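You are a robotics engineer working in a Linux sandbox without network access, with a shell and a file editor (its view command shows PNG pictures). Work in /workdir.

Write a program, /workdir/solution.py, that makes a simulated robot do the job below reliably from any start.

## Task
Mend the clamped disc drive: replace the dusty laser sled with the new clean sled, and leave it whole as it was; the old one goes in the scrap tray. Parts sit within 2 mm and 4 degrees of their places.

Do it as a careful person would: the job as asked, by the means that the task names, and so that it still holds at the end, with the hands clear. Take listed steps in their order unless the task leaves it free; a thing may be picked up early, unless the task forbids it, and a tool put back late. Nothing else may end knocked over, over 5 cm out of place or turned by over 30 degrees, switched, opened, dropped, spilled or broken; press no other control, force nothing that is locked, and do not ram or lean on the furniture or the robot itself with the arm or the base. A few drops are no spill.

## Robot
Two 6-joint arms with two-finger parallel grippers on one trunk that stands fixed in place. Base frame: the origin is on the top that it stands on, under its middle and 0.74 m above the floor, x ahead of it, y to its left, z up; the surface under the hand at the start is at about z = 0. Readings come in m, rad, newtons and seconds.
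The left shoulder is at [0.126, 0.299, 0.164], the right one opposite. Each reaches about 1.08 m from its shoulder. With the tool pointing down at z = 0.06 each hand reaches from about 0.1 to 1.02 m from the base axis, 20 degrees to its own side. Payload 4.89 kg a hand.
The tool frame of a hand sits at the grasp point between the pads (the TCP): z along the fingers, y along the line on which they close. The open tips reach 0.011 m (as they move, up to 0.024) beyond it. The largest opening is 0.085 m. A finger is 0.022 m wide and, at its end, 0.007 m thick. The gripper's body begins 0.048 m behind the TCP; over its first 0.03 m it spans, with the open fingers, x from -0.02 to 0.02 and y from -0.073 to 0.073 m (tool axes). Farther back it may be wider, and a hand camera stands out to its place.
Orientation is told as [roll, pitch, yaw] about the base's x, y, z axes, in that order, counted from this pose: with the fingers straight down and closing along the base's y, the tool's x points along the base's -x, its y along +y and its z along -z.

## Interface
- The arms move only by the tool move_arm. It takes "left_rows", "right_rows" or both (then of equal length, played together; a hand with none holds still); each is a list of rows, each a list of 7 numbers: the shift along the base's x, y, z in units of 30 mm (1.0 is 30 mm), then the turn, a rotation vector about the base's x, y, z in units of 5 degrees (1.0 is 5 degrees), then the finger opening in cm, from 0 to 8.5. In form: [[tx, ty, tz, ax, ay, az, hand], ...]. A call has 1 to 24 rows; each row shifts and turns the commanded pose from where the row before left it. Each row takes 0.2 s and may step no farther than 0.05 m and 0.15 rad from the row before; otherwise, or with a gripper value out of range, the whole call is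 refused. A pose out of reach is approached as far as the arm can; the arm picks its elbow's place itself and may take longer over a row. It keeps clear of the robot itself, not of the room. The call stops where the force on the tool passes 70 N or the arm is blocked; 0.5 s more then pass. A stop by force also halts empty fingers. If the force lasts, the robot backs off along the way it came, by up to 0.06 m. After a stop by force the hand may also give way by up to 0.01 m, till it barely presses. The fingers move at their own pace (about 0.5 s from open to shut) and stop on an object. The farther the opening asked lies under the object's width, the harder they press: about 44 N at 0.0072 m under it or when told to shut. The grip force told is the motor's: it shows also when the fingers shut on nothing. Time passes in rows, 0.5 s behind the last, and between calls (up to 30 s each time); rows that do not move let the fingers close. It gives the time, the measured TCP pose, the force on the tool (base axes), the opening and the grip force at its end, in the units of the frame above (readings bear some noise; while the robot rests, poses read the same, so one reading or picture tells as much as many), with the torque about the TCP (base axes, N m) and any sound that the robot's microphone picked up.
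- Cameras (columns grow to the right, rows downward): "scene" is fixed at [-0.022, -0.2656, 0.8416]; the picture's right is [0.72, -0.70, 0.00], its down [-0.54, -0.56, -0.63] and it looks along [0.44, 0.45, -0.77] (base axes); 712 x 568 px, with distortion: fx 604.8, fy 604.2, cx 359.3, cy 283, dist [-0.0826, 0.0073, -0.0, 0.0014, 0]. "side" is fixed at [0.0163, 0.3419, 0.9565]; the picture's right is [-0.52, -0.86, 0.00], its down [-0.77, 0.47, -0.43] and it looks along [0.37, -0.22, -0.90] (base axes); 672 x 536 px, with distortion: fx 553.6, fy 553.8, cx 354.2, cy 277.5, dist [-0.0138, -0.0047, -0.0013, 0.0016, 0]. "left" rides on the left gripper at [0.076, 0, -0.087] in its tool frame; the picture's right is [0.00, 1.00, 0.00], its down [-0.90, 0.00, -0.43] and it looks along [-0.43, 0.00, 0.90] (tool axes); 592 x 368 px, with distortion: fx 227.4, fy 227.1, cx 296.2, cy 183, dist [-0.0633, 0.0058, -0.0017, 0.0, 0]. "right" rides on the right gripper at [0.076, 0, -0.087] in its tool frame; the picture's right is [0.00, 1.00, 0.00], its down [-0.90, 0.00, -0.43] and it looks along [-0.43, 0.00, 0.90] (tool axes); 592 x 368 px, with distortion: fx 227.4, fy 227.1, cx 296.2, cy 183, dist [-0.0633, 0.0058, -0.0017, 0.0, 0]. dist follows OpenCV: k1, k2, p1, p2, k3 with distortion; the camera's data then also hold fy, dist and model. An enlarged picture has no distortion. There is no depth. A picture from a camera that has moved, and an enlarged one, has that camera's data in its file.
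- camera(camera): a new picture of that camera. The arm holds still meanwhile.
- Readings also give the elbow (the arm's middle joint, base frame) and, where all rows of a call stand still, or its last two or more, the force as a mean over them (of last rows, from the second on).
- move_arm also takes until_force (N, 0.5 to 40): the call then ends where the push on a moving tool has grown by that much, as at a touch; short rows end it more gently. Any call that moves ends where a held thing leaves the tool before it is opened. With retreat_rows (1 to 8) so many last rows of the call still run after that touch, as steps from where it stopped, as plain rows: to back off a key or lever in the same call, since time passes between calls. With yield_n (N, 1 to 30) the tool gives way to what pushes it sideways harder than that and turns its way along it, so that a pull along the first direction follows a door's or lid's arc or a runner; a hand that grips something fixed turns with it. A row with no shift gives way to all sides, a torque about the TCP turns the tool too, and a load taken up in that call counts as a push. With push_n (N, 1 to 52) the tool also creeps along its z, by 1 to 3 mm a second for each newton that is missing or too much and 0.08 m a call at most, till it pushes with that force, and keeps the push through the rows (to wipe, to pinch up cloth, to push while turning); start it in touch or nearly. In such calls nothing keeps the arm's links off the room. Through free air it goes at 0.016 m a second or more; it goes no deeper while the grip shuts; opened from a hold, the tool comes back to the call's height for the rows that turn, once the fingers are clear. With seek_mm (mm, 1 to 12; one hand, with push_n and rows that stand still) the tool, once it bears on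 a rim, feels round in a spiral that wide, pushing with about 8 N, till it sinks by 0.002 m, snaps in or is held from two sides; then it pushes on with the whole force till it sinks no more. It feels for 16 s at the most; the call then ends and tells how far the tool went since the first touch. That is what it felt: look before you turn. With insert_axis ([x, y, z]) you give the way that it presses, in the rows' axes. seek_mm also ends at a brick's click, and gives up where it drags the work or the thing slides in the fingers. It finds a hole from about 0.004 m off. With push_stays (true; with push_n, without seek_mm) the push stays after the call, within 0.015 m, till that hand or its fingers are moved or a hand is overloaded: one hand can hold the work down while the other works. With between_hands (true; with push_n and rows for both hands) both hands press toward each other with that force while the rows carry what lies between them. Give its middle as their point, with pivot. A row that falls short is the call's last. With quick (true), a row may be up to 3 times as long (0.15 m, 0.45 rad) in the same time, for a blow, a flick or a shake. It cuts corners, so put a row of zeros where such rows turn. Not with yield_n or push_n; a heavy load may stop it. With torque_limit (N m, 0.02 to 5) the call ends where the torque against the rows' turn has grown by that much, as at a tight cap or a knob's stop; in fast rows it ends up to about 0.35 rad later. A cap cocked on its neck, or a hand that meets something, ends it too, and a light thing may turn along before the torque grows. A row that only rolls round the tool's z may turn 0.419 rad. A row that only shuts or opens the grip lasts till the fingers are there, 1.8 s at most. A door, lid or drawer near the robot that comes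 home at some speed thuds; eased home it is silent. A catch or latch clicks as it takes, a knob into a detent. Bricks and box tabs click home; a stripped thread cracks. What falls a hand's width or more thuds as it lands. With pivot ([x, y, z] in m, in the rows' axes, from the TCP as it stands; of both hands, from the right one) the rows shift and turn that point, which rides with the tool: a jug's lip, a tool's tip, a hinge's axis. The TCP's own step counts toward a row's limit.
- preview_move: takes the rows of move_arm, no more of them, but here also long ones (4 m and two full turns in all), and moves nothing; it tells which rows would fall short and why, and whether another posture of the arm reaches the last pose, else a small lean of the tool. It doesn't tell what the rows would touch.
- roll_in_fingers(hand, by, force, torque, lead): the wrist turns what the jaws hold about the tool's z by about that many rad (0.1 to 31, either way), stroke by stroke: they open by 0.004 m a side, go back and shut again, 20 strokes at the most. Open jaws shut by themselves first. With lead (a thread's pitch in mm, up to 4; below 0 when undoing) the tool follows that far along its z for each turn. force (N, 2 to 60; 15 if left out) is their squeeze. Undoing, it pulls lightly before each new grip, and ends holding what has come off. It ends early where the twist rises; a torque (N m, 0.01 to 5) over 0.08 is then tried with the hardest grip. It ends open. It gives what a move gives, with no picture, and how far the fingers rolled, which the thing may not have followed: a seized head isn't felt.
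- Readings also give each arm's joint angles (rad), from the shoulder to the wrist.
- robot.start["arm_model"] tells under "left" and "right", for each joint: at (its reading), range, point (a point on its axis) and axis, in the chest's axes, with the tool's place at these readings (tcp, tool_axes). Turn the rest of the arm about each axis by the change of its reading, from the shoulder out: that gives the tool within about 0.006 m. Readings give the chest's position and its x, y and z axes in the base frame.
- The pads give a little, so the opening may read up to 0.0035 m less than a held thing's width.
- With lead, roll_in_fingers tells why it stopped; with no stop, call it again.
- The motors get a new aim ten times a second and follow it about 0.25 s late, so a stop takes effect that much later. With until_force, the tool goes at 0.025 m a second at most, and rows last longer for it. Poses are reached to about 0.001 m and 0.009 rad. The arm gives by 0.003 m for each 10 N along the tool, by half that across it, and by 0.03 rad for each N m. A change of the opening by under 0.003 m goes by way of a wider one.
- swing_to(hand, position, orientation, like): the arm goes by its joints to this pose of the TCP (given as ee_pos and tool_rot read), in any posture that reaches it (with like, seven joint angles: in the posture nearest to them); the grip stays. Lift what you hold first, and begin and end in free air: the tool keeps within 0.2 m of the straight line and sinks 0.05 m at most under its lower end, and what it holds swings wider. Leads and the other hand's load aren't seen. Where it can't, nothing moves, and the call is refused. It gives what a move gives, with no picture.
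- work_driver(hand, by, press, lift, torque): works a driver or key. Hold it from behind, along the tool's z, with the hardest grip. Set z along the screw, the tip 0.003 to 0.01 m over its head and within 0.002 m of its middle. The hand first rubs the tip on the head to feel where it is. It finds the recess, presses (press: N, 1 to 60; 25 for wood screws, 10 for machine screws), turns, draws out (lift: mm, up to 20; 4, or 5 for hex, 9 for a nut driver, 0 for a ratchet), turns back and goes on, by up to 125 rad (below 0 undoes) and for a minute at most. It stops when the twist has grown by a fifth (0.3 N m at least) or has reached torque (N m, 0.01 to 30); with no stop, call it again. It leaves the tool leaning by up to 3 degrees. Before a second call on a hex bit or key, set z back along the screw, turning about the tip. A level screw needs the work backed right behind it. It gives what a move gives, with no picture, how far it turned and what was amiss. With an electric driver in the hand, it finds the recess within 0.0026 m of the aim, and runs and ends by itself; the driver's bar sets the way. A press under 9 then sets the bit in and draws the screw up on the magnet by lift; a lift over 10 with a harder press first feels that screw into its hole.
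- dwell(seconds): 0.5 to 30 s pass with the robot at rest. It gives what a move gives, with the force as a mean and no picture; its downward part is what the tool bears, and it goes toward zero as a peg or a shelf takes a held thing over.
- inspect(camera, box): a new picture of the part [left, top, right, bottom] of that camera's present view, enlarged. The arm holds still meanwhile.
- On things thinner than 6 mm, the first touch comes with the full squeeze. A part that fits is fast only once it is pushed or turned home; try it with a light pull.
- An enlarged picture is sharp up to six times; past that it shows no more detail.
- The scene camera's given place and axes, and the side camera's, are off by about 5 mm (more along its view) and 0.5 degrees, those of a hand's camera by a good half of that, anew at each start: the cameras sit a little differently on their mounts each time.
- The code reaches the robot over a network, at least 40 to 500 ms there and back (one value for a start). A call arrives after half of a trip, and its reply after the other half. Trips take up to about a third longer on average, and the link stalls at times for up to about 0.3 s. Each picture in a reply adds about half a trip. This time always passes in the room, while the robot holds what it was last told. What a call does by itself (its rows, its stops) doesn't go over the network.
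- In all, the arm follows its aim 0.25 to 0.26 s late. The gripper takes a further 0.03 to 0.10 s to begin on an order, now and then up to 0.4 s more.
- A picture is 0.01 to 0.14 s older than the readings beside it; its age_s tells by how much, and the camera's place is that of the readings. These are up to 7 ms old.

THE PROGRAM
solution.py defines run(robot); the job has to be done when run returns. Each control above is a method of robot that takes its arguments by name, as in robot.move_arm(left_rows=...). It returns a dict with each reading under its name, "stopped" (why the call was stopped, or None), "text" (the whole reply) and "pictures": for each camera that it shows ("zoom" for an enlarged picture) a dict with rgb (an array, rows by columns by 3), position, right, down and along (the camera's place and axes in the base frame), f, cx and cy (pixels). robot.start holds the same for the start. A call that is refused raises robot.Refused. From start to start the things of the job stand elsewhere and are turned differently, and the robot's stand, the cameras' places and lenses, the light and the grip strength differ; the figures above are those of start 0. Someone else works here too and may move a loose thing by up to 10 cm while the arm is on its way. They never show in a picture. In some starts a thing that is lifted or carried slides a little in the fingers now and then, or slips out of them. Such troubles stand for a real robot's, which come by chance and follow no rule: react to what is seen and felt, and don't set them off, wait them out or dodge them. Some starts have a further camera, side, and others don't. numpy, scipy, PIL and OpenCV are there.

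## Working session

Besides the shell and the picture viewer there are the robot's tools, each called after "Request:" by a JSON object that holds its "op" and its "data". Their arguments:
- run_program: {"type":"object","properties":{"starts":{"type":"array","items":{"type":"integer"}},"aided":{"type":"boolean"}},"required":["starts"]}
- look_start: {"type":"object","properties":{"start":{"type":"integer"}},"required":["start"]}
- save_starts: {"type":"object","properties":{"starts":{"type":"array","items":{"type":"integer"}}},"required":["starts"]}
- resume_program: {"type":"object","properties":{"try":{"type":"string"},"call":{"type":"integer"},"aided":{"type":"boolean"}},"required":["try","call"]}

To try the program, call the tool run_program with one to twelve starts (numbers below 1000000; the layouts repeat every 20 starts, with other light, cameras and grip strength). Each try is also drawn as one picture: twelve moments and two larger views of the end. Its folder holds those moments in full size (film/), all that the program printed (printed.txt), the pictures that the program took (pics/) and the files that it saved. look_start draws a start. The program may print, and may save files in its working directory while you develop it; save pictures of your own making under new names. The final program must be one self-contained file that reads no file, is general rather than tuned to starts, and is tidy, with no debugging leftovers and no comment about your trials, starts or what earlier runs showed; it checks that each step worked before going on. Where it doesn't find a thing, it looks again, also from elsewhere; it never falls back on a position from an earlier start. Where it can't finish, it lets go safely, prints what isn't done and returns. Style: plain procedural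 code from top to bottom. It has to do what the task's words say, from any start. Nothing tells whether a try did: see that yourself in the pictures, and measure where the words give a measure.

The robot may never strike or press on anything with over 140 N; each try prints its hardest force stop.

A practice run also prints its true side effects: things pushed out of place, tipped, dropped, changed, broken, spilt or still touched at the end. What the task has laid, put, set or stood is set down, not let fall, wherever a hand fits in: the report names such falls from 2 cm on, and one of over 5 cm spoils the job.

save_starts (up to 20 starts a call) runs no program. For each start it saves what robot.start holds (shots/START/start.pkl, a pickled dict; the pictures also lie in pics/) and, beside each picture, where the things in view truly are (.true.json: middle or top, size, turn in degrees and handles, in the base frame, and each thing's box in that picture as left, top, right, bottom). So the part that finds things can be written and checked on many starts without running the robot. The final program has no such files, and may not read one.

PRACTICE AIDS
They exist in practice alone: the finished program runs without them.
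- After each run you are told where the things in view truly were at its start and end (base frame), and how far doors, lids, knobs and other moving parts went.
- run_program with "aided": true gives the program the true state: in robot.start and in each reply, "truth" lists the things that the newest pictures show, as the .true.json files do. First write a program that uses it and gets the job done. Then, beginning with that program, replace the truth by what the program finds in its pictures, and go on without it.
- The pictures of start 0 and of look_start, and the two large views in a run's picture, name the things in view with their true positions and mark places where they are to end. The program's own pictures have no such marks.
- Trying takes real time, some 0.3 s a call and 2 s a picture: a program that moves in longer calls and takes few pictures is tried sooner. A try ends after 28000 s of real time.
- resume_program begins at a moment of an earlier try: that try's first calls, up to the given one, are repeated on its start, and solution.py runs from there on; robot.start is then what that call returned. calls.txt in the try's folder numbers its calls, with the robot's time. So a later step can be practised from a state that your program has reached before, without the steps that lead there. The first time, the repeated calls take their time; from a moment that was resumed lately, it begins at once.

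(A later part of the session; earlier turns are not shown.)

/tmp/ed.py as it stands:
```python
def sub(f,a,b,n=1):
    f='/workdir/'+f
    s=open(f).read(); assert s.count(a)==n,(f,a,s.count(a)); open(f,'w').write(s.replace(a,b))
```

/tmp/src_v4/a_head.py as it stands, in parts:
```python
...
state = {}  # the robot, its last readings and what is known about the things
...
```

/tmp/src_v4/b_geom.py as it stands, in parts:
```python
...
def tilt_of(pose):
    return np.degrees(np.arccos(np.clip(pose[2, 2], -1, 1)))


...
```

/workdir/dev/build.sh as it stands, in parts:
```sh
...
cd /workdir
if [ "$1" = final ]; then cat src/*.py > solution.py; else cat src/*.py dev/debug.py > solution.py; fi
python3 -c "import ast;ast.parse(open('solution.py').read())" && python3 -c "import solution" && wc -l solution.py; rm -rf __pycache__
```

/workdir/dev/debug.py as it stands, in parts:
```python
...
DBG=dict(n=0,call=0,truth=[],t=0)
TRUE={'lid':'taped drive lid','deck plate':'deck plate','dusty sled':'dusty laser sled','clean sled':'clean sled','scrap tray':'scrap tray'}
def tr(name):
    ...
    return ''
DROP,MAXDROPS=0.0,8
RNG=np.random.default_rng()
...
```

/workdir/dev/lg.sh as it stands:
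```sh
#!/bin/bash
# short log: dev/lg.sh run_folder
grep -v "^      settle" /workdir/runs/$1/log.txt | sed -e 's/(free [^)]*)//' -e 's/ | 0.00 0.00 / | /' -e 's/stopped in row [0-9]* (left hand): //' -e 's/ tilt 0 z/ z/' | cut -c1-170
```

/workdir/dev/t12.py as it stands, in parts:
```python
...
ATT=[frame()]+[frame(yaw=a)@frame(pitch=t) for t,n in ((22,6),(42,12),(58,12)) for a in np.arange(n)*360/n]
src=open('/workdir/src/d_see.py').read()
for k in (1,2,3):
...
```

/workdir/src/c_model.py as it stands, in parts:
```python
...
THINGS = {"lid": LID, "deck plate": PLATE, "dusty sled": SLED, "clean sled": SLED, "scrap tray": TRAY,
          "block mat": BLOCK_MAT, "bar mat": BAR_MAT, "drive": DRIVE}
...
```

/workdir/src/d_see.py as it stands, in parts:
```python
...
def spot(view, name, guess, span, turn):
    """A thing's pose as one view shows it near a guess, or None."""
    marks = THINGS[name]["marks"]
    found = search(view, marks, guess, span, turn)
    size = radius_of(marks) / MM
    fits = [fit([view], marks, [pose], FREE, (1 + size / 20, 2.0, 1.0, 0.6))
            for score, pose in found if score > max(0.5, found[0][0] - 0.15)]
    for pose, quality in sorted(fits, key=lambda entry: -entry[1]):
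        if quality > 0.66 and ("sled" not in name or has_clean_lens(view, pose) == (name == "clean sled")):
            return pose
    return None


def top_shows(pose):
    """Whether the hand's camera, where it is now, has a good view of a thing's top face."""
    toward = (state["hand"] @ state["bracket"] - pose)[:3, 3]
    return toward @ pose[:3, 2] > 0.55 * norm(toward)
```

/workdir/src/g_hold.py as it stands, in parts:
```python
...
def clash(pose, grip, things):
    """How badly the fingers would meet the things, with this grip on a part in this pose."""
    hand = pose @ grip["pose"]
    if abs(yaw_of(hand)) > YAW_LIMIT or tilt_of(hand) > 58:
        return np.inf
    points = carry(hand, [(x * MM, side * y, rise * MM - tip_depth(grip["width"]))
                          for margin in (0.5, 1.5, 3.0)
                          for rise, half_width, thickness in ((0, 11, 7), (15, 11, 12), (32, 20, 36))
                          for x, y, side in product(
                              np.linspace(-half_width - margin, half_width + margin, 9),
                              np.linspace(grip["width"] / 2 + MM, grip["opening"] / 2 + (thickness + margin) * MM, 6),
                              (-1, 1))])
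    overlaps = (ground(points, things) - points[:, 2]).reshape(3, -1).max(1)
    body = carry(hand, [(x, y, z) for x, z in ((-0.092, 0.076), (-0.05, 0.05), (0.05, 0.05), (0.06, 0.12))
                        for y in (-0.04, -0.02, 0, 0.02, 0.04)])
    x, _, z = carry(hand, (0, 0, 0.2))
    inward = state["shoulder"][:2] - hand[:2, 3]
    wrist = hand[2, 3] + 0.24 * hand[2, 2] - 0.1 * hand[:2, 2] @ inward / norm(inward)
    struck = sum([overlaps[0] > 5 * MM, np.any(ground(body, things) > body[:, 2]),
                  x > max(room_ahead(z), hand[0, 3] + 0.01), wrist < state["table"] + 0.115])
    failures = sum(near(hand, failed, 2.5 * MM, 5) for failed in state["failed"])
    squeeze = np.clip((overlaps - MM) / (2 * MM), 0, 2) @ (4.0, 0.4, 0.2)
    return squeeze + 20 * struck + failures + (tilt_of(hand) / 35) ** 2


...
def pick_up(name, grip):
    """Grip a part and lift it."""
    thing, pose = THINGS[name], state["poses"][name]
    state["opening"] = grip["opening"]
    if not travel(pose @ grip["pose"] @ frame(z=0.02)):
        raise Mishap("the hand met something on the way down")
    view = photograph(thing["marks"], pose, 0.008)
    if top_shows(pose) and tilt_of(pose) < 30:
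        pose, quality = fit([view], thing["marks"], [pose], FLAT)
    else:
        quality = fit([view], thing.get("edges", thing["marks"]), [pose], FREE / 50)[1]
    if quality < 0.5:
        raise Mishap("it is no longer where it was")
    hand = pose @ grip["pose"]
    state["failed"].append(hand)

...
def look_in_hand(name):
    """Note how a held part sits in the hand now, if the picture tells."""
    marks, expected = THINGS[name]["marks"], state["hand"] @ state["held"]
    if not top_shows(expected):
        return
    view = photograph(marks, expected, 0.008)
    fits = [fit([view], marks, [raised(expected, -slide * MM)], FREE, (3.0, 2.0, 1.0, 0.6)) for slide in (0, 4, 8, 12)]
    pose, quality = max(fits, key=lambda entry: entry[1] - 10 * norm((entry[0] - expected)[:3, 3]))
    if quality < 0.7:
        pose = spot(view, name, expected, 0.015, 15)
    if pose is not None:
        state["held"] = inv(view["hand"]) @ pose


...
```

```bash
cd /workdir; for s in 1 6; do echo ==== $s; dev/lg.sh 022_start$s | sed -n '20,400p' | grep -v "^      q\|sight .* None" | cut -c1-150 | sed -e 's/clean sled/sled/; s/deck plate/plate/; s/the held thing left.*/LEFT/'; done
```

```text
==== 1
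  set down True miss 0.21 -0.02 0.75 | 0.05 -0.02 0.23
  measure lid p37 419.72 -130.68 17.28 | 0.18  q 0.97 0.99 J0.98 J0.98   TRUE [0.42, -0.131] yaw 0.0 z [0.013, 0.036]
  measure plate p39 335.14 221.89 32.71 | -0.30  q 1.00 1.00 J1.00 J1.00   TRUE [0.335, 0.222] yaw 0.0 z [0.025, 0.033]
PLAN plate t 130.4 #103 pv 2 hand  0.00 0.00 -0.30 ->  0.00 0.00 -0.17 64 to 465.03 384.56 18.18 | -0.17
  picked p40 gap 0.0519 lacking 0.0 q 1.00
  in hand p41 change 0.66 -0.01 -0.58 | -0.36 -0.11 -0.05 q 0.97 0.97 0.22 0.17   TRUE [0.465, 0.384] yaw 0.0 z [0.051, 0.059]
plate: it slipped out of the fingers
  measure plate p43 465.16 385.25 18.19 | -0.13  q 1.00 1.00 J1.00 J1.00   TRUE [0.465, 0.385] yaw 0.0 z [0.011, 0.019]
  measure sled p45 301.50 -122.67 7.72 | -0.61  q 1.00 1.00 J1.00 J1.00   TRUE [0.301, -0.122] yaw -1.0 z [0.003, 0.009]
PLAN sled t 179.1 #141 pv 2 hand  0.00 0.00 89.39 ->  0.00 0.00 89.96 35 to 299.06 -90.32 17.56 | -0.04
    #151 [0.3007, -0.1221, 0.0261] F [-0.7, 0.8, 0.9] gap 0.0354 [] TOUCH
  picked p46 gap 0.024 lacking 0.0 q 1.00
    #162 [0.3003, -0.1213, 0.0736] F [0.6, -0.5, -0.1] gap 0.0146 [] LEFT
sled: it slipped out of the fingers
  measure sled p48 295.68 -121.36 8.08 | -1.06  q 1.00 1.00 J1.00 J1.00   TRUE [0.296, -0.121] yaw -1.0 z [0.003, 0.009]
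PLAN sled t 224.9 #171 pv 2 hand  0.00 0.00 88.94 ->  0.00 0.00 89.96 35 to 299.06 -90.32 17.56 | -0.04
    #182 [0.2954, -0.121, 0.026] F [-0.8, 0.1, 0.5] gap 0.0353 [] TOUCH
  picked p49 gap 0.024 lacking -0.0 q 1.00
  in hand p50 change -0.01 0.57 0.59 | -0.50 -0.23 0.06 q 1.00 1.00 0.33 0.33   TRUE [0.3, -0.09] yaw 0.0 z [0.049, 0.056]
  in hand p51 change 0.01 -0.04 0.05 | 0.08 -0.11 0.02 q 1.00 1.00 0.37 0.28   TRUE [0.3, -0.091] yaw 0.0 z [0.022, 0.028]
    #203 [0.2995, -0.0922, 0.0377] F [0.5, -0.2, -0.3] gap 0.024 [] TOUCH
  set down True miss 0.30 0.36 0.83 | 0.21 -0.22 0.24
  measure sled p53 299.29 -90.04 18.17 | 0.15  q 1.00 1.00 J1.00 J1.00   TRUE [0.299, -0.09] yaw 0.0 z [0.013, 0.019]
  measure sled p55 299.17 -90.04 17.96 | 0.17  q 1.00 1.00 J1.00 J1.00   TRUE [0.299, -0.09] yaw 0.0 z [0.013, 0.019]
PLAN sled t 290.7 #219 pv 2 hand  0.00 -45.00 0.17 ->  -0.00 45.00 89.96 54 to 299.06 -87.82 24.56 | -89.96 90.00 0.00
  picked p56 gap 0.042 lacking 0.0 q 0.99
  in hand p56 LOST q    TRUE [0.299, -0.089] yaw 91.0 tilt 90 z [0.067, 0.091]
  in hand p56 LOST q    TRUE [0.299, -0.088] yaw 91.0 tilt 90 z [0.023, 0.047]
    #252 [0.2987, -0.0753, 0.0411] F [1.4, 0.4, -0.1] gap 0.042 [] TOUCH
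  set down True miss -0.96 -0.25 -0.44 | 0.06 0.21 -0.12
PUT sled True
  fallen sled p61 298.62 -86.63 23.75 | 145.03 89.56 -123.61 T90   TRUE [0.299, -0.089] yaw 91.0 tilt 90 z [0.013, 0.037] 
PLAN sled t 369.8 #274 pv 2 hand  0.46 -56.64 90.98 ->  -0.00 33.00 89.96 54 to 299.06 -90.32 12.56 | -180.00 0.00 -90.04
  picked p62 gap 0.0422 lacking 0.0 q 1.00
  in hand p62 LOST q    TRUE [0.299, -0.088] yaw 89.0 tilt 179 z [0.079, 0.085]
  in hand p62 LOST q    TRUE [0.299, -0.088] yaw 89.0 tilt 180 z [0.021, 0.027]
    #299 [0.2997, -0.0786, 0.0324] F [1.0, -0.1, 0.6] gap 0.0422 [] TOUCH
  set down True miss -0.26 -0.18 -1.47 | 0.34 -0.23 -0.15
PUT sled True
  fallen sled p67 298.88 -88.27 12.49 | 179.44 0.46 -90.48 T179   TRUE [0.299, -0.088] yaw 89.0 tilt 180 z [0.013, 0.019] 
PLAN sled t 462.6 #317 pv 2 hand  0.46 0.56 -0.48 ->  0.00 0.00 40.00 35 to 325.52 71.70 0.94 | 180.00 0.00 -50.00
  picked p68 gap 0.024 lacking 0.0 q 0.99
  in hand p68 LOST q    TRUE [0.326, 0.072] yaw 130.0 tilt 179 z [0.055, 0.062]
  in hand p68 LOST q    TRUE [0.325, 0.071] yaw 130.0 tilt 179 z [0.01, 0.017]
    #353 [0.3255, 0.0711, 0.0248] F [0.3, 0.0, 0.7] gap 0.024 [] TOUCH
  set down True miss -0.25 -0.18 1.20 | -0.22
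PUT sled True
  measure sled p69 FAILED  q    TRUE [0.326, 0.072] yaw 130.0 tilt 180 z [0.0, 0.006]
  fallen sled p85 325.41 71.97 -0.41 | 179.97 0.08 -49.22 T179   TRUE [0.326, 0.072] yaw 130.0 tilt 180 z [0.0, 0.006] 
PLAN sled t 592.1 #388 pv 2 hand  0.08 0.03 40.78 ->  0.00 0.00 -0.04 35 to 299.06 -90.32 12.56 | -180.00 0.00 -90.04
    #397 [0.3256, 0.0726, 0.0231] F [-0.3, 0.0, -0.4] gap 0.0353 [] TOUCH
  picked p86 gap 0.024 lacking -0.1 q 0.96
  in hand p86 LOST q    TRUE [0.299, -0.089] yaw 90.0 tilt 180 z [0.054, 0.061]
  in hand p86 LOST q    TRUE [0.3, -0.091] yaw 90.0 tilt 180 z [0.022, 0.029]
    #413 [0.2992, -0.0905, 0.0382] F [-0.1, 0.4, 0.5] gap 0.024 [] TOUCH
  set down True miss 0.43 -0.17 -0.42 | -0.17 0.11 -0.15
  fallen sled p91 299.41 -90.95 12.70 | -179.98 -0.03 90.45 T179   TRUE [0.3, -0.091] yaw 90.0 tilt 180 z [0.013, 0.019] 
PLAN sled t 679.4 #430 pv 2 hand  0.03 32.97 90.46 ->  -0.00 -57.00 89.96 54 to 299.06 -87.82 24.56 | -90.04 -90.00 0.00
  picked p92 gap 0.0417 lacking 0.0 q 1.00
  in hand p92 LOST q    TRUE [0.299, -0.091] yaw 91.0 tilt 90 z [0.074, 0.098]
  in hand p92 LOST q    TRUE [0.299, -0.091] yaw 91.0 tilt 91 z [0.023, 0.047]
    #460 [0.2995, -0.1068, 0.0372] F [0.0, 0.4, 0.1] gap 0.0417 [] TOUCH
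  set down True miss 0.61 0.19 0.35 | 0.24 0.01 -0.06
  fallen sled p97 299.57 -87.82 23.77 | 13.69 -87.34 -103.39 T87   TRUE [0.299, -0.091] yaw 91.0 tilt 90 z [0.013, 0.037] 
PLAN sled t 769.5 #479 pv 2 hand  -0.85 42.41 89.71 ->  -0.00 -45.00 89.96 54 to 299.06 -90.32 17.56 | -90.04
  picked p98 gap 0.0419 lacking 0.0 q 0.67
  in hand p98 LOST q    TRUE [0.299, -0.091] yaw 90.0 tilt 6 z [0.074, 0.083]
  in hand p98 LOST q    TRUE [0.298, -0.091] yaw 90.0 tilt 6 z [0.018, 0.026]
    #509 [0.2992, -0.1051, 0.0338] F [-0.3, 0.0, -0.1] gap 0.0419 [] TOUCH
  set down True miss -0.29 -0.02 3.79 | -0.20 0.21 -0.26
  measure sled p100 299.28 -91.71 17.10 | 90.24  q 1.00 1.00 J0.98 J0.99   TRUE [0.299, -0.091] yaw 90.0 z [0.013, 0.019]
PLAN sled t 861.9 #527 pv 2 hand  0.00 0.00 0.24 ->  0.00 0.00 -90.04 35 to 299.06 -90.32 17.56 | -0.04
  picked p101 gap 0.0241 lacking 0.0 q 1.00
  in hand p102 change -0.21 0.40 0.62 | 0.17 0.10 -0.41 q 0.98 0.98 0.39 0.43   TRUE [0.299, -0.09] yaw -1.0 tilt 1 z [0.049, 0.056]
  in hand p103 change 0.00 0.00 0.01 | -0.04 -0.02 0.02 q 1.00 1.00 0.36 0.30   TRUE [0.3, -0.09] yaw 0.0 z [0.022, 0.028]
    #570 [0.2993, -0.091, 0.0377] F [0.0, -0.8, 0.9] gap 0.0241 [] TOUCH
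  set down True miss 0.03 -0.34 0.71 | -0.04 0.08 0.38
  measure sled p105 299.10 -90.43 17.63 | 0.69  q 1.00 1.00 J1.00 J1.00   TRUE [0.299, -0.09] yaw 1.0 z [0.013, 0.019]
  measure plate p107 465.15 385.32 18.14 | -0.13  q 1.00 1.00 J1.00 J1.00   TRUE [0.465, 0.385] yaw 0.0 z [0.011, 0.019]
  measure plate p109 465.34 385.18 18.10 | -0.11  q 1.00 1.00 J1.00 J1.00   TRUE [0.465, 0.385] yaw 0.0 z [0.011, 0.019]
PLAN plate t 941.2 #589 pv 2 hand  0.00 -33.00 89.89 ->  -0.00 57.00 89.83 84 to 465.04 388.56 36.18 | -90.00 0.00 -0.17
  picked p110 gap 0.0761 lacking 0.0 q 0.95
  in hand p110 LOST q    TRUE [0.466, 0.386] yaw 20.0 tilt 90 z [0.076, 0.128]
  in hand p110 LOST q    TRUE [0.465, 0.386] yaw 18.0 tilt 90 z [0.02, 0.072]
    #620 [0.4653, 0.3933, 0.045] F [-0.2, -0.1, 0.4] gap 0.0761 [] TOUCH
  set down True miss 0.13 -1.23 -0.01 | 0.11 0.03 0.06
PUT plate True
  fallen plate p115 464.71 389.69 35.83 | -89.88 0.38 0.13 T89   TRUE [0.465, 0.386] yaw 180.0 tilt 90 z [0.011, 0.063] 
PLAN plate t 1013.9 #638 pv 2 hand  0.69 -57.12 89.55 ->  0.00 33.00 89.83 84 to 465.03 384.56 10.18 | 180.00 0.00 -0.17
  picked p116 gap 0.076 lacking -0.0 q 0.98
  in hand p116 LOST q    TRUE [0.465, 0.386] yaw 180.0 tilt 179 z [0.103, 0.112]
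  in hand p116 LOST q    TRUE [0.465, 0.385] yaw 181.0 tilt 179 z [0.018, 0.027]
    #682 [0.4649, 0.3919, 0.0241] F [-0.3, -0.3, -0.5] gap 0.076 [] TOUCH
  set down True miss -0.24 0.28 -1.38 | -0.17 0.10 0.04
PUT plate True
  measure plate p117 FAILED  q 0.60 0.53   TRUE [0.465, 0.386] yaw 180.0 tilt 180 z [0.011, 0.019]
  fallen plate p134 464.81 385.36 9.47 | -179.82 0.15 0.35 T179   TRUE [0.465, 0.386] yaw 180.0 tilt 180 z [0.011, 0.019] 
  fallen plate p139 464.89 385.36 9.71 | -179.99 0.13 0.32 T179   TRUE [0.465, 0.386] yaw 180.0 tilt 180 z [0.011, 0.019] 
PLAN plate t 1175.0 #727 pv 2 hand  0.15 32.99 90.40 ->  -0.00 -57.00 89.83 84 to 465.04 388.56 36.18 | -90.00 0.00 -0.17
  picked p140 gap 0.0761 lacking -0.0 q 0.94
plate: it slipped out of the fingers
  measure plate p141 FAILED  q    TRUE [0.6, 0.339] yaw -36.0 tilt 177 z [0.0, 0.013]
  fallen plate p150 FAILED   TRUE [0.6, 0.339] yaw -36.0 tilt 177 z [0.0, 0.013] 
  fallen plate p171 FAILED  
  fallen plate p176 FAILED   TRUE [0.6, 0.339] yaw -36.0 tilt 177 z [0.0, 0.013] 
  fallen plate p181 FAILED   TRUE [0.6, 0.339] yaw -36.0 tilt 177 z [0.0, 0.013] 
  fallen plate p186 FAILED   TRUE [0.6, 0.339] yaw -36.0 tilt 177 z [0.0, 0.013] 
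  fallen plate p191 FAILED  
  fallen plate p196 FAILED   TRUE [0.6, 0.339] yaw -36.0 tilt 177 z [0.0, 0.013] 
Stopped: the plate is nowhere to be seen. Not done: take off the lid; take out the deck plate; scrap the dusty sled; fit the sled; put back
==== 6
  set down True miss -0.42 -0.37 0.95 | 0.22 -0.17 0.28
  measure lid p37 419.76 -132.14 17.46 | 0.04  q 0.97 0.97 J0.72 J0.71   TRUE [0.42, -0.132] yaw 0.0 z [0.013, 0.036]
  measure plate p39 335.67 221.85 32.30 | -0.50  q 1.00 1.00 J0.90 J0.90   TRUE [0.335, 0.222] yaw 0.0 z [0.025, 0.033]
PLAN plate t 175.9 #126 pv 2 hand  0.00 0.00 -0.50 ->  0.00 0.00 -0.38 64 to 465.59 384.52 18.31 | -0.38
    #140 [0.3361, 0.2218, 0.0431] F [0.3, 0.4, 0.2] gap 0.0644 [] TOUCH
  picked p40 gap 0.0519 lacking 0.0 q 1.00
    #146 [0.4442, 0.3566, 0.0754] F [-0.6, 0.8, -1.3] gap 0.0432 [] LEFT
plate: it slipped out of the fingers
  measure plate p41 FAILED  q    TRUE [0.385, 0.315] yaw -2.0 tilt 34 z [0.0, 0.036]
  sight plate p46 385.47 317.93 19.97 | -33.20 -0.24 -3.18 q 0.88
  fallen plate p51 385.20 317.32 19.96 | -34.00 -0.06 -3.00 T33   TRUE [0.385, 0.315] yaw -2.0 tilt 34 z [0.0, 0.036] 
PLAN plate t 246.5 #170 pv 2 hand  -0.06 12.00 86.99 ->  0.00 -22.00 89.62 84 to 465.59 384.52 18.31 | -0.38
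  picked p52 gap 0.0758 lacking 0.0 q 0.90
  in hand p52 LOST q    TRUE [0.465, 0.388] yaw 0.0 tilt 12 z [0.062, 0.082]
  in hand p52 LOST q    TRUE [0.465, 0.386] yaw -1.0 tilt 7 z [0.011, 0.026]
    #187 [0.4663, 0.3885, 0.0285] F [0.2, 1.4, 4.1] gap 0.0758 [] 
    #188 [0.4658, 0.3873, 0.0284] F [-0.6, 1.5, 6.1] gap 0.0758 [] 
    #189 [0.4659, 0.3871, 0.0265] F [-0.1, -0.3, 0.3] gap 0.0758 [] TOUCH
  set down True miss 0.01 -0.09 4.05 | 0.17 -0.16 0.21
  measure plate p54 466.13 386.23 18.91 | -1.03  q 1.00 1.00 J1.00 J1.00   TRUE [0.466, 0.386] yaw 0.0 z [0.011, 0.019]
  measure sled p56 300.47 -90.27 18.07 | -0.28  q 1.00 1.00 J0.77 J0.76   TRUE [0.3, -0.09] yaw 0.0 z [0.013, 0.019]
  measure sled p58 300.68 -90.18 17.36 | -0.33  q 1.00 1.00 J0.89 J0.94   TRUE [0.3, -0.09] yaw 0.0 z [0.013, 0.019]
PLAN sled t 322.3 #210 pv 2 hand  0.00 -45.00 -0.33 ->  -0.00 45.00 89.72 54 to 300.02 -87.49 24.18 | -89.72 90.00 0.00
  picked p59 gap 0.042 lacking -0.0 q 0.99
  in hand p59 LOST q    TRUE [0.3, -0.088] yaw 91.0 tilt 90 z [0.068, 0.092]
  in hand p59 LOST q    TRUE [0.299, -0.088] yaw 91.0 tilt 90 z [0.025, 0.049]
    #236 [0.2995, -0.0758, 0.0402] F [-0.6, -0.3, -0.2] gap 0.042 [] TOUCH
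  set down True miss -0.38 0.30 0.31 | -0.26 -0.08 -0.08
PUT sled True
  fallen sled p64 300.13 -85.32 23.44 | 123.79 89.40 -145.55 T90   TRUE [0.3, -0.088] yaw 91.0 tilt 90 z [0.013, 0.037] 
PLAN sled t 399.1 #255 pv 2 hand  0.90 -56.67 89.91 ->  0.00 33.00 89.72 54 to 300.01 -89.99 12.18 | -180.00 0.00 -90.28
  picked p65 gap 0.0418 lacking 0.0 q 0.99
  in hand p65 LOST q    TRUE [0.3, -0.087] yaw 89.0 tilt 179 z [0.081, 0.088]
  in hand p65 LOST q    TRUE [0.301, -0.087] yaw 89.0 tilt 179 z [0.021, 0.028]
    #304 [0.3002, -0.0738, 0.0318] F [1.0, -0.3, 0.9] gap 0.0418 [] TOUCH
  set down True miss -0.23 -0.06 -1.24 | 0.14 -0.23 0.02
PUT sled True
  fallen sled p70 300.67 -87.65 12.39 | 179.57 -0.23 88.88 T179   TRUE [0.3, -0.087] yaw 89.0 tilt 180 z [0.013, 0.019] 
PLAN sled t 528.7 #322 pv 2 hand  -0.43 -0.23 88.88 ->  0.00 0.00 -50.00 54 to 326.19 71.76 1.07 | 180.00 0.00 -50.00
  picked p71 gap 0.042 lacking -0.0 q 1.00
  in hand p71 LOST q    TRUE [0.327, 0.072] yaw -50.0 tilt 179 z [0.055, 0.061]
  in hand p71 LOST q    TRUE [0.326, 0.071] yaw -50.0 tilt 179 z [0.011, 0.018]
    #357 [0.3262, 0.0727, 0.0228] F [-0.5, -0.6, 1.2] gap 0.042 [] TOUCH
  set down True miss 0.30 0.14 1.07 | -0.29 0.29 0.02
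PUT sled True
  measure sled p72 FAILED  q    TRUE [0.327, 0.071] yaw -50.0 tilt 180 z [0.0, 0.006]
  fallen sled p85 327.52 71.20 -0.78 | -179.35 1.23 -50.11 T178   TRUE [0.327, 0.071] yaw -50.0 tilt 180 z [0.0, 0.006] 
PLAN sled t 674.5 #394 pv 2 hand  1.23 -0.65 39.88 ->  0.00 0.00 -0.28 35 to 300.01 -89.99 12.18 | -180.00 0.00 -90.28
sled: it is no longer where it was
  fallen sled p91 394.32 33.55 -0.57 | -179.18 -4.05 131.67 T175   TRUE [0.394, 0.034] yaw -48.0 tilt 180 z [0.0, 0.006] 
PLAN sled t 734.0 #413 pv 2 hand  -0.82 -1.95 -48.24 ->  0.00 -6.00 89.72 54 to 300.01 -89.99 12.18 | -180.00 0.00 -90.28
    #425 [0.3939, 0.0334, 0.021] F [-0.3, 0.3, -0.1] gap 0.0541 [] TOUCH
  picked p92 gap 0.0416 lacking -0.0 q 1.00
  in hand p92 LOST q    TRUE [0.301, -0.09] yaw 90.0 tilt 176 z [0.054, 0.063]
    #434 [0.3007, -0.0911, 0.0463] F [-0.1, 0.1, 0.3] gap 0.0338 [] LEFT
sled: it slipped out of the fingers
  measure sled p93 FAILED  q 0.47   TRUE [0.301, -0.085] yaw 92.0 tilt 180 z [0.013, 0.019]
  fallen sled p103 301.75 -85.71 12.28 | 179.70 0.20 91.25 T179   TRUE [0.301, -0.085] yaw 92.0 tilt 180 z [0.013, 0.019] 
PLAN sled t 853.1 #464 pv 6 hand  -0.42 -44.80 91.55 ->  0.00 45.00 89.72 54 to 299.99 -92.49 24.18 | 90.28 90.00 0.00
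  picked p104 gap 0.0417 lacking -0.0 q 0.99
  in hand p104 LOST q    TRUE [0.3, -0.089] yaw 89.0 tilt 91 z [0.071, 0.096]
    #486 [0.3, -0.0739, 0.0667] F [0.2, -0.2, 0.0] gap 0.0333 [] LEFT
sled: it slipped out of the fingers
  measure sled p105 FAILED  q    TRUE [0.3, -0.088] yaw 89.0 tilt 90 z [0.013, 0.037]
  fallen sled p116 301.05 -90.56 23.92 | -55.76 -89.46 144.82 T89   TRUE [0.3, -0.088] yaw 89.0 tilt 90 z [0.013, 0.037] 
PLAN sled t 972.6 #512 pv 2 hand  -0.81 -56.70 89.73 ->  0.00 33.00 -0.28 54 to 300.01 -89.99 17.18 | -0.28
  picked p117 gap 0.042 lacking -0.0 q 1.00
  in hand p118 change 1.55 -0.43 -2.17 | -0.22 4.66 1.06 q 0.99 0.99 0.99 0.99   TRUE [0.301, -0.091] yaw 1.0 z [0.078, 0.085]
  in hand p119 change -0.00 -0.01 0.07 | 0.61 -0.08 0.02 q 0.98 0.98 0.98 0.98   TRUE [0.301, -0.09] yaw 0.0 tilt 5 z [0.023, 0.031]
    #558 [0.3135, -0.0898, 0.0336] F [0.0, -0.5, -0.1] gap 0.042 [] TOUCH
  set down True miss 0.37 -0.06 -0.29 | -0.15 0.07 -0.05
  measure sled p121 300.99 -89.77 18.31 | -0.68  q 1.00 1.00 J0.88 J0.89   TRUE [0.301, -0.09] yaw 0.0 z [0.013, 0.019]
  measure plate p123 466.08 386.02 18.47 | -0.97  q 1.00 1.00 J0.87 J0.89   TRUE [0.466, 0.386] yaw 0.0 z [0.011, 0.019]
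  measure plate p125 466.11 386.19 18.02 | -0.99  q 1.00 1.00 J0.99 J0.99   TRUE [0.466, 0.386] yaw 0.0 z [0.011, 0.019]
PLAN plate t 1099.8 #582 pv 2 hand  -0.00 -33.00 89.01 ->  -0.00 57.00 89.62 84 to 465.62 388.52 36.31 | -90.00 0.00 -0.38
  picked p126 gap 0.0759 lacking -0.0 q 0.94
  in hand p126 LOST q    TRUE [0.464, 0.386] yaw 29.0 tilt 90 z [0.077, 0.129]
  in hand p126 LOST q    TRUE [0.468, 0.384] yaw 101.0 tilt 90 z [0.022, 0.074]
    #611 [0.4663, 0.3926, 0.045] F [0.8, -0.6, 0.1] gap 0.0759 [] TOUCH
    #616 [0.466, 0.3934, 0.045] F [-1.8, -0.7, 4.3] gap 0.0759 [] 
  set down True miss 0.30 -1.12 0.19 | -0.18 0.37 0.16
PUT plate True
  fallen plate p131 466.36 389.40 35.58 | -89.80 -0.05 -0.66 T89   TRUE [0.466, 0.386] yaw 177.0 tilt 90 z [0.011, 0.063] 
PLAN plate t 1184.2 #633 pv 2 hand  -0.10 -57.20 89.42 ->  0.00 33.00 89.62 84 to 465.59 384.52 10.31 | 180.00 0.00 -0.38
  picked p132 gap 0.0759 lacking -0.0 q 0.98
  in hand p132 LOST q    TRUE [0.464, 0.386] yaw 180.0 tilt 179 z [0.102, 0.112]
  in hand p132 LOST q    TRUE [0.465, 0.386] yaw 180.0 tilt 179 z [0.019, 0.028]
    #675 [0.4657, 0.3924, 0.0245] F [-0.7, 0.6, 3.8] gap 0.0759 [] 
    #676 [0.4659, 0.3923, 0.0242] F [-0.2, -0.1, -0.1] gap 0.0759 [] TOUCH
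  set down True miss 0.03 0.90 -1.12 | -0.00 0.10 -0.34
PUT plate True
  measure plate p133 FAILED  q 0.60 0.36   TRUE [0.466, 0.384] yaw 180.0 tilt 180 z [0.011, 0.019]
  fallen plate p150 466.21 383.76 9.34 | 179.65 0.22 -0.27 T179   TRUE [0.466, 0.384] yaw 180.0 tilt 180 z [0.011, 0.019] 
  fallen plate p155 466.16 383.76 9.43 | 179.72 0.26 -0.22 T179   TRUE [0.466, 0.384] yaw 180.0 tilt 180 z [0.011, 0.019] 
PLAN plate t 1362.4 #728 pv 2 hand  0.31 -32.72 89.61 ->  0.00 57.00 89.62 84 to 465.57 380.52 36.31 | 90.00 0.00 -0.38
plate: it slipped out of the fingers
  measure plate p157 FAILED  q 0.92 0.58 0.46   TRUE [0.461, 0.382] yaw 181.0 tilt 180 z [0.011, 0.019]
  fallen plate p174 461.75 381.23 9.71 | -179.99 0.19 0.63 T179   TRUE [0.461, 0.382] yaw 181.0 tilt 180 z [0.011, 0.019] 
PLAN plate t 1466.5 #785 pv 2 hand  0.22 32.99 90.76 ->  -0.00 -57.00 89.62 84 to 465.62 388.52 36.31 | -90.00 0.00 -0.38
  picked p175 gap 0.0762 lacking -0.0 q 0.95
plate: it slipped out of the fingers
  measure plate p176 FAILED  q    TRUE [0.462, 0.222] yaw 172.0 tilt 180 z [0.0, 0.008]
  fallen plate p184 FAILED   TRUE [0.462, 0.222] yaw 172.0 tilt 180 z [0.0, 0.008] 
  fallen plate p204 FAILED   TRUE [0.462, 0.222] yaw 172.0 tilt 180 z [0.0, 0.008] 
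  fallen plate p209 461.94 221.68 -0.95 | -179.81 0.11 -7.84 T179   TRUE [0.462, 0.222] yaw 172.0 tilt 180 z [0.0, 0.008] 
PLAN plate t 1758.7 #892 pv 2 hand  0.19 0.11 -7.84 ->  -0.00 0.00 -0.38 64 to 465.59 384.52 10.31 | 180.00 0.00 -0.38
    #908 [0.4616, 0.2221, 0.0179] F [-0.1, 0.3, 0.5] gap 0.0639 [] TOUCH
  picked p210 gap 0.0522 lacking 0.0 q 0.85
  in hand p210 LOST q    TRUE [0.466, 0.384] yaw 179.0 tilt 180 z [0.06, 0.069]
  in hand p210 LOST q    TRUE [0.467, 0.383] yaw 179.0 tilt 180 z [0.022, 0.031]
    #937 [0.4653, 0.385, 0.0332] F [0.0, 0.0, -0.1] gap 0.052 [] TOUCH
  set down True miss -0.13 -0.32 0.21 | 0.11 0.17 0.02
  fallen plate p215 467.09 384.19 9.67 | 179.88 -0.04 -1.26 T179   TRUE [0.466, 0.385] yaw 179.0 tilt 180 z [0.011, 0.019] 
PLAN plate t 1865.6 #957 pv 2 hand  -0.05 -32.88 88.77 ->  0.00 57.00 89.62 84 to 465.57 380.52 36.31 | 90.00 0.00 -0.38
  picked p216 gap 0.0758 lacking -0.0 q 0.85
  in hand p216 LOST q    TRUE [0.466, 0.387] yaw 134.0 tilt 90 z [0.082, 0.134]
  in hand p216 LOST q    TRUE [0.465, 0.386] yaw 139.0 tilt 90 z [0.02, 0.072]
    #984 [0.4658, 0.3934, 0.0455] F [0.1, -0.2, 0.3] gap 0.0758 [] TOUCH
  set down True miss 0.13 1.63 -0.10 | -0.12 -0.07 0.00
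  fallen plate p221 466.19 382.07 35.96 | 90.05 0.06 -0.34 T90   TRUE [0.466, 0.386] yaw 182.0 tilt 90 z [0.011, 0.063] 
PLAN plate t 1950.8 #1002 pv 2 hand  0.12 -57.05 89.57 ->  -0.00 33.00 89.62 84 to 465.59 384.52 18.31 | -0.38
  picked p222 gap 0.0759 lacking 0.0 q 0.98
  in hand p223 change 0.43 0.79 -2.33 | -0.81 0.51 -0.21 q 0.90 0.90 0.90 0.90   TRUE [0.466, 0.386] yaw 0.0 tilt 1 z [0.095, 0.105]
  in hand p224 change 0.01 0.01 -0.04 | 0.22 -0.15 -0.03 q 0.98 0.98 0.98 0.98   TRUE [0.466, 0.383] yaw 0.0 tilt 1 z [0.021, 0.03]
    #1044 [0.4658, 0.392, 0.0251] F [1.1, -0.3, 1.1] gap 0.0759 [] TOUCH
  set down True miss -0.01 0.63 -0.29 | -0.25 -0.08 0.15
  measure plate p226 465.66 384.91 18.70 | -0.36  q 1.00 1.00 J1.00 J1.00   TRUE [0.465, 0.385] yaw 0.0 z [0.011, 0.019]
The drive is mended, and the dusty sled lies in the scrap tray.
```

```bash
cd /workdir; dev/lg.sh 022_start8 | grep -v "^      q\|sight .* None\|LOST" | cut -c1-150 | grep -B5 -A5 "can't get\|met something"
```

```text
  fallen clean sled p96 249.81 57.00 23.72 | -150.45 89.66 119.28 T90   TRUE [0.25, 0.06] yaw 270.0 tilt 90 z [0.013, 0.037] 
PLAN clean sled t 808.2 #545 pv 5 hand  0.31 -57.30 89.47 ->  0.00 33.00 90.24 54 to 249.38 59.78 17.59 | -89.76
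  picked p97 gap 0.0422 lacking -0.0 q 1.00
  in hand p98 change -0.41 -0.24 -2.14 | -0.83 4.30 0.34 q 0.96 0.96 0.96 0.96   TRUE [0.249, 0.061] yaw -90.0 tilt 1 z [0.077, 0.083]
  in hand p99 change 0.00 0.00 0.06 | -0.20 -0.15 -0.02 q 0.97 0.98 0.98 0.97   TRUE [0.249, 0.06] yaw -90.0 tilt 5 z [0.026, 0.035]
clean sled: the hand can't get there
  measure clean sled p101 250.17 56.57 18.12 | -91.97  q 1.00 1.00 J0.88 J0.88   TRUE [0.25, 0.056] yaw 268.0 z [0.013, 0.019]
PLAN clean sled t 897.2 #590 pv 2 hand  0.00 0.00 -1.97 ->  0.00 0.00 90.24 35 to 249.38 59.78 17.59 | 0.24
  picked p102 gap 0.0239 lacking 0.0 q 1.00
  in hand p103 change -0.34 0.63 0.05 | -0.10 1.23 0.49 q 1.00 1.00 0.16 0.34   TRUE [0.249, 0.06] yaw 1.0 tilt 1 z [0.049, 0.056]
  in hand p104 change -0.00 0.03 -0.03 | 0.07 -0.10 -0.04 q 1.00 1.00 0.46 0.26   TRUE [0.25, 0.06] yaw 0.0 z [0.022, 0.029]
--
  set down True miss 0.25 -1.67 -0.14 | 0.19 0.00 -0.06
PUT deck plate True
  fallen deck plate p118 416.51 540.94 36.22 | -90.07 0.21 -0.07 T90   TRUE [0.416, 0.537] yaw 155.0 tilt 90 z [0.011, 0.063] 
PLAN deck plate t 1034.3 #698 pv 2 hand  0.38 -56.92 89.61 ->  0.00 33.00 90.12 84 to 415.84 534.99 10.14 | 180.00 0.00 0.12
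    #700 [0.4167, 0.5126, 0.057] F [0.2, -0.5, -0.2] gap 0.0843 [] the force on the tool changed by as much as was asked; the comma
deck plate: the hand met something on the way down
PUT deck plate True
  measure deck plate p119 FAILED  q    TRUE [0.416, 0.537] yaw 155.0 tilt 90 z [0.011, 0.063]
  fallen deck plate p127 416.56 540.84 35.68 | -90.05 -0.15 0.03 T90   TRUE [0.416, 0.537] yaw 155.0 tilt 90 z [0.011, 0.063] 
  fallen deck plate p132 416.44 540.85 35.66 | -89.96 0.05 -0.02 T89   TRUE [0.416, 0.537] yaw 155.0 tilt 90 z [0.011, 0.063] 
PLAN deck plate t 1128.3 #733 pv 2 hand  0.09 56.96 90.05 ->  0.00 -33.00 90.12 84 to 415.84 534.99 18.14 | 0.12
```

```bash
cd /workdir; python3 - <<'E'
exec(open('/tmp/ed.py').read())
f='src/d_see.py'
s=open(f).read(); i=s.index('\n\ndef top_shows')
open(f,'w').write(s[:i])
f='src/g_hold.py'
sub(f,'if top_shows(pose) and tilt_of(pose) < 30:','if tilt_of(grip["pose"]) < 20 and tilt_of(pose) < 30:')
sub(f,'''    marks, expected = THINGS[name]["marks"], state["hand"] @ state["held"]
    if not top_shows(expected):
        return
''','''    if tilt_of(state["held"]) > 20:
        return
    marks, expected = THINGS[name]["marks"], state["hand"] @ state["held"]
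''')
sub(f,'"""Note how a held part sits in the hand now, if the picture tells."""','"""Note how a held part sits in the hand now. The picture only tells that of a part gripped from above."""')
sub(f,'for y in (-0.04, -0.02, 0, 0.02, 0.04)]','for y in (-0.05, -0.025, 0, 0.025, 0.05)]')
sub('dev/debug.py','DROP,MAXDROPS=0.0,8','DROP,MAXDROPS=0.45,6')
E
tail -3 src/d_see.py; dev/build.sh; rm -f runs/00*/p*.pkl runs/01[0-5]*/p*.pkl
```

```text
        if quality > 0.66 and ("sled" not in name or has_clean_lens(view, pose) == (name == "clean sled")):
            return pose
    return None
1130 solution.py
```

Request:
{"op": "run_program", "data": {"starts": [11,8,14,3,6,16], "aided": true}}

```text
start 11: the program ran to its end; ended at 1135 s after 874 calls; force stops 0; side effects: none; picture: runs/023_start11/film.png
truly, at the start (base frame, m): clean sled middle [0.341, -0.119, 0.006], turned -120.0 degrees; taped drive lid middle [0.356, 0.222, 0.043], turned -90.0 degrees; drv scrap top [0.32, 0.395, 0.004], turned -90.0 degrees; leaflet middle [0.608, 0.024, 0.133], turned -87.0 degrees; scrap tray middle [0.32, 0.395, 0.013], turned -90.0 degrees
truly, at the end (base frame, m): clean sled middle [0.319, 0.222, 0.028], turned -90.0 degrees; deck plate middle [0.335, 0.222, 0.029], turned -90.0 degrees; taped drive lid middle [0.356, 0.222, 0.043], turned -90.0 degrees; dusty laser sled middle [0.321, 0.394, 0.007], turned -180.0 degrees; drv scrap top [0.32, 0.395, 0.004], turned -90.0 degrees; scrap tray middle [0.32, 0.395, 0.013], turned -90.0 degrees; fan motor middle [0.44, -0.494, 0.041], turned -90.0 degrees; heater coil middle [0.43, -0.595, 0.031], turned -90.0 degrees; lint filter middle [0.325, -0.56, 0.041], turned -90.0 degrees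; intake grille middle [0.325, -0.51, 0.041], turned -90.0 degrees; nozzle grille middle [0.315, -0.61, 0.03], turned -90.0 degrees; leaflet middle [0.623, -0.83, 0.133], turned -90.0 degrees
clean sled: it slipped out of the fingers
lid: it slipped out of the fingers
deck plate: it slipped out of the fingers
deck plate: the fingers met something on the way down
deck plate: it slipped out of the fingers
dusty sled: it slipped out of the fingers
deck plate: it slipped out of the fingers
deck plate: it slipped out of the fingers
0.3/0.3 0.2/0.3 0.4/0.0 0.5/0.5 0.2/0.1 MENDED
END t 1135.2 calls 874 pics 141 cpu 82

start 8: the program ran to its end; ended at 1051 s after 923 calls; force stops 0; side effects: none; picture: runs/023_start8/film.png
truly, at the start (base frame, m): clean sled middle [0.25, 0.06, 0.016], turned -90.0 degrees; taped drive lid middle [0.306, 0.372, 0.043], turned -90.0 degrees; drv scrap top [0.303, 0.198, 0.004], turned 67.0 degrees; leaflet middle [0.558, 0.246, 0.133], turned -84.0 degrees; scrap tray middle [0.303, 0.198, 0.013], turned 67.0 degrees
truly, at the end (base frame, m): clean sled middle [0.269, 0.371, 0.028], turned -90.0 degrees; deck plate middle [0.285, 0.372, 0.029], turned -90.0 degrees; taped drive lid middle [0.306, 0.372, 0.043], turned -90.0 degrees; dusty laser sled middle [0.304, 0.197, 0.007], turned -180.0 degrees; drv scrap top [0.303, 0.197, 0.004], turned 68.0 degrees; scrap tray middle [0.303, 0.197, 0.013], turned 68.0 degrees; leaflet middle [0.558, 0.246, 0.133], turned -84.0 degrees; leaflet middle [0.573, -0.68, 0.133], turned -90.0 degrees; heater coil middle [0.38, -0.445, 0.031], turned -90.0 degrees; fan motor middle [0.39, -0.344, 0.041], turned -90.0 degrees; nozzle grille middle [0.265, -0.46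, 0.03], turned -90.0 degrees; lint filter middle [0.275, -0.41, 0.041], turned -90.0 degrees; intake grille middle [0.275, -0.36, 0.041], turned -90.0 degrees
lid: it slipped out of the fingers
lid: it slipped out of the fingers
dusty sled: it slipped out of the fingers
dusty sled: it slipped out of the fingers
dusty sled: the hand met something on the way down
dusty sled: it is no longer where it was
dusty sled: it is no longer where it was
deck plate: it slipped out of the fingers
0.4/0.3 0.2/0.3 0.3/0.1 0.5/0.0 MENDED
END t 1050.9 calls 923 pics 161 cpu 214

start 14: the program ran to its end; ended at 1534 s after 773 calls; force stops 0; side effects: none; picture: runs/023_start14/film.png
truly, at the start (base frame, m): clean sled middle [0.339, -0.01, 0.006], turned -84.0 degrees; taped drive lid middle [0.356, 0.322, 0.043], turned -90.0 degrees; drv scrap top [0.32, 0.495, 0.004], turned -90.0 degrees; leaflet middle [0.59, 0.181, 0.133], turned -81.0 degrees; scrap tray middle [0.32, 0.495, 0.013], turned -90.0 degrees
truly, at the end (base frame, m): clean sled middle [0.334, -0.068, 0.015], turned -85.0 degrees; deck plate middle [0.465, 0.484, 0.015], turned -90.0 degrees; taped drive lid middle [0.356, 0.322, 0.043], turned -90.0 degrees; dusty laser sled middle [0.32, 0.495, 0.007], turned -90.0 degrees; drv scrap top [0.32, 0.495, 0.004], turned -90.0 degrees; scrap tray middle [0.32, 0.495, 0.013], turned -90.0 degrees; heater coil middle [0.43, -0.495, 0.031], turned -90.0 degrees; lint filter middle [0.325, -0.46, 0.041], turned -90.0 degrees; fan motor middle [0.44, -0.394, 0.041], turned -90.0 degrees; nozzle grille middle [0.315, -0.51, 0.03], turned -90.0 degrees; leaflet middle [0.624, -0.73, 0.133], turned -90.0 degrees; intake grille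 middle [0.325, -0.41, 0.041], turned -90.0 degrees; leaflet middle [0.654, 0.188, 0.133], turned -90.0 degrees
deck plate: it slipped out of the fingers
clean sled: it is no longer where it was
clean sled: it slipped out of the fingers
clean sled: the fingers didn't close on it
Moving the lid: the lid is in the way of the clean sled.
lid: it slipped out of the fingers
lid: it slipped out of the fingers
clean sled: the arm was stopped: stopped in row 24 (left hand): the arm was blocked (hand on something outside); the commanded pose is now the measured one
clean sled: the hand met something on the way down
clean sled: the hand met something on the way down
clean sled: the hand met something on the way down
clean sled: it is no longer where it was
clean sled: the hand met something on the way down
Stopped: the lid is in the way of the clean sled. Not done: fit the clean sled; put back the deck plate; shut the lid.
0.5/0.2 FAILED
END t 1533.5 calls 773 pics 266 cpu 471

start 3: the program ran to its end; ended at 707 s after 465 calls; force stops 0; side effects: none; picture: runs/023_start3/film.png
truly, at the start (base frame, m): clean sled middle [0.337, -0.107, 0.006], turned -107.0 degrees; taped drive lid middle [0.356, 0.222, 0.043], turned -90.0 degrees; drv scrap top [0.32, 0.395, 0.004], turned -90.0 degrees; leaflet middle [0.622, 0.128, 0.133], turned -92.0 degrees; scrap tray middle [0.32, 0.395, 0.013], turned -90.0 degrees
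truly, at the end (base frame, m): clean sled middle [0.319, 0.221, 0.028], turned -90.0 degrees; taped drive lid middle [0.356, 0.222, 0.043], turned -90.0 degrees; dusty laser sled middle [0.32, 0.394, 0.007], turned -91.0 degrees; drv scrap top [0.32, 0.395, 0.004], turned -90.0 degrees; scrap tray middle [0.32, 0.395, 0.013], turned -90.0 degrees; fan motor middle [0.44, -0.494, 0.041], turned -90.0 degrees; heater coil middle [0.43, -0.595, 0.031], turned -90.0 degrees; lint filter middle [0.325, -0.56, 0.041], turned -90.0 degrees; intake grille middle [0.325, -0.51, 0.041], turned -90.0 degrees; nozzle grille middle [0.315, -0.61, 0.03], turned -90.0 degrees; leaflet middle [0.624, -0.83, 0.133], turned -90.0 degrees; leaflet middle [0.622, 0.128, 0.133], turned -92.0 degrees
0.7/0.5 0.8/0.4 0.2/0.0 MENDED
END t 706.9 calls 465 pics 88 cpu 42

start 6: the program ran to its end; ended at 908 s after 618 calls; force stops 0; side effects: none; picture: runs/023_start6/film.png
truly, at the start (base frame, m): clean sled middle [0.3, -0.09, 0.016], turned -90.0 degrees; taped drive lid middle [0.356, 0.222, 0.043], turned -90.0 degrees; drv scrap top [0.32, 0.395, 0.004], turned -90.0 degrees; leaflet middle [0.61, 0.103, 0.133], turned -88.0 degrees; scrap tray middle [0.32, 0.395, 0.013], turned -90.0 degrees
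truly, at the end (base frame, m): clean sled middle [0.319, 0.222, 0.028], turned -90.0 degrees; deck plate middle [0.335, 0.221, 0.029], turned -89.0 degrees; taped drive lid middle [0.356, 0.222, 0.043], turned -90.0 degrees; dusty laser sled middle [0.321, 0.4, 0.007], turned -104.0 degrees; drv scrap top [0.32, 0.395, 0.004], turned -90.0 degrees; scrap tray middle [0.32, 0.395, 0.013], turned -90.0 degrees; fan motor middle [0.44, -0.494, 0.041], turned -90.0 degrees; heater coil middle [0.43, -0.595, 0.031], turned -90.0 degrees; lint filter middle [0.325, -0.56, 0.041], turned -90.0 degrees; intake grille middle [0.325, -0.51, 0.041], turned -90.0 degrees; nozzle grille middle [0.315, -0.61, 0.03], turned -90.0 degrees; leaflet middle [0.624, -0.83, 0.133], turned -90.0 degrees
lid: it slipped out of the fingers
dusty sled: it slipped out of the fingers
dusty sled: it slipped out of the fingers
deck plate: it slipped out of the fingers
deck plate: it slipped out of the fingers
deck plate: it slipped out of the fingers
0.3/0.1 0.5/0.1 0.5/0.2 0.3/0.2 MENDED
END t 907.6 calls 618 pics 121 cpu 85

start 16: the program ran to its end; ended at 1281 s after 1017 calls; force stops 0; side effects: none; picture: runs/023_start16/film.png
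truly, at the start (base frame, m): clean sled middle [0.335, -0.031, 0.006], turned -72.0 degrees; taped drive lid middle [0.356, 0.322, 0.043], turned -90.0 degrees; drv scrap top [0.32, 0.495, 0.004], turned -90.0 degrees; leaflet middle [0.614, 0.22, 0.133], turned -90.0 degrees; scrap tray middle [0.32, 0.495, 0.013], turned -90.0 degrees
truly, at the end (base frame, m): clean sled middle [0.319, 0.322, 0.028], turned -90.0 degrees; deck plate middle [0.335, 0.322, 0.029], turned -90.0 degrees; taped drive lid middle [0.356, 0.322, 0.043], turned -90.0 degrees; dusty laser sled middle [0.313, 0.488, 0.007], turned 69.0 degrees; drv scrap top [0.32, 0.495, 0.004], turned -90.0 degrees; scrap tray middle [0.32, 0.495, 0.013], turned -90.0 degrees; heater coil middle [0.43, -0.495, 0.031], turned -90.0 degrees; lint filter middle [0.325, -0.46, 0.041], turned -90.0 degrees; fan motor middle [0.44, -0.394, 0.041], turned -90.0 degrees; nozzle grille middle [0.315, -0.51, 0.03], turned -90.0 degrees; leaflet middle [0.623, -0.73, 0.133], turned -90.0 degrees; intake grille middle [0.325, -0.41, 0.041], turned -90.0 degrees; leaflet middle [0.614, 0.22, 0.133], turned -90.0 degrees
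lid: it slipped out of the fingers
deck plate: it slipped out of the fingers
deck plate: the fingers met something on the way down
deck plate: the fingers met something on the way down
deck plate: it slipped out of the fingers
deck plate: it slipped out of the fingers
deck plate: the fingers met something on the way down
deck plate: the fingers met something on the way down
deck plate: the fingers met something on the way down
deck plate: the fingers met something on the way down
dusty sled: it slipped out of the fingers
dusty sled: it slipped out of the fingers
deck plate: it slipped out of the fingers
deck plate: the fingers met something on the way down
deck plate: the fingers met something on the way down
deck plate: the fingers met something on the way down
deck plate: the fingers met something on the way down
deck plate: the fingers met something on the way down
deck plate: the fingers met something on the way down
deck plate: the fingers met something on the way down
deck plate: the fingers met something on the way down
lid: it slipped out of the fingers
0.5/0.2 0.6/0.0 0.6/0.1 0.5/0.1 0.5/0.0 MENDED
END t 1281.0 calls 1017 pics 191 cpu 138
```

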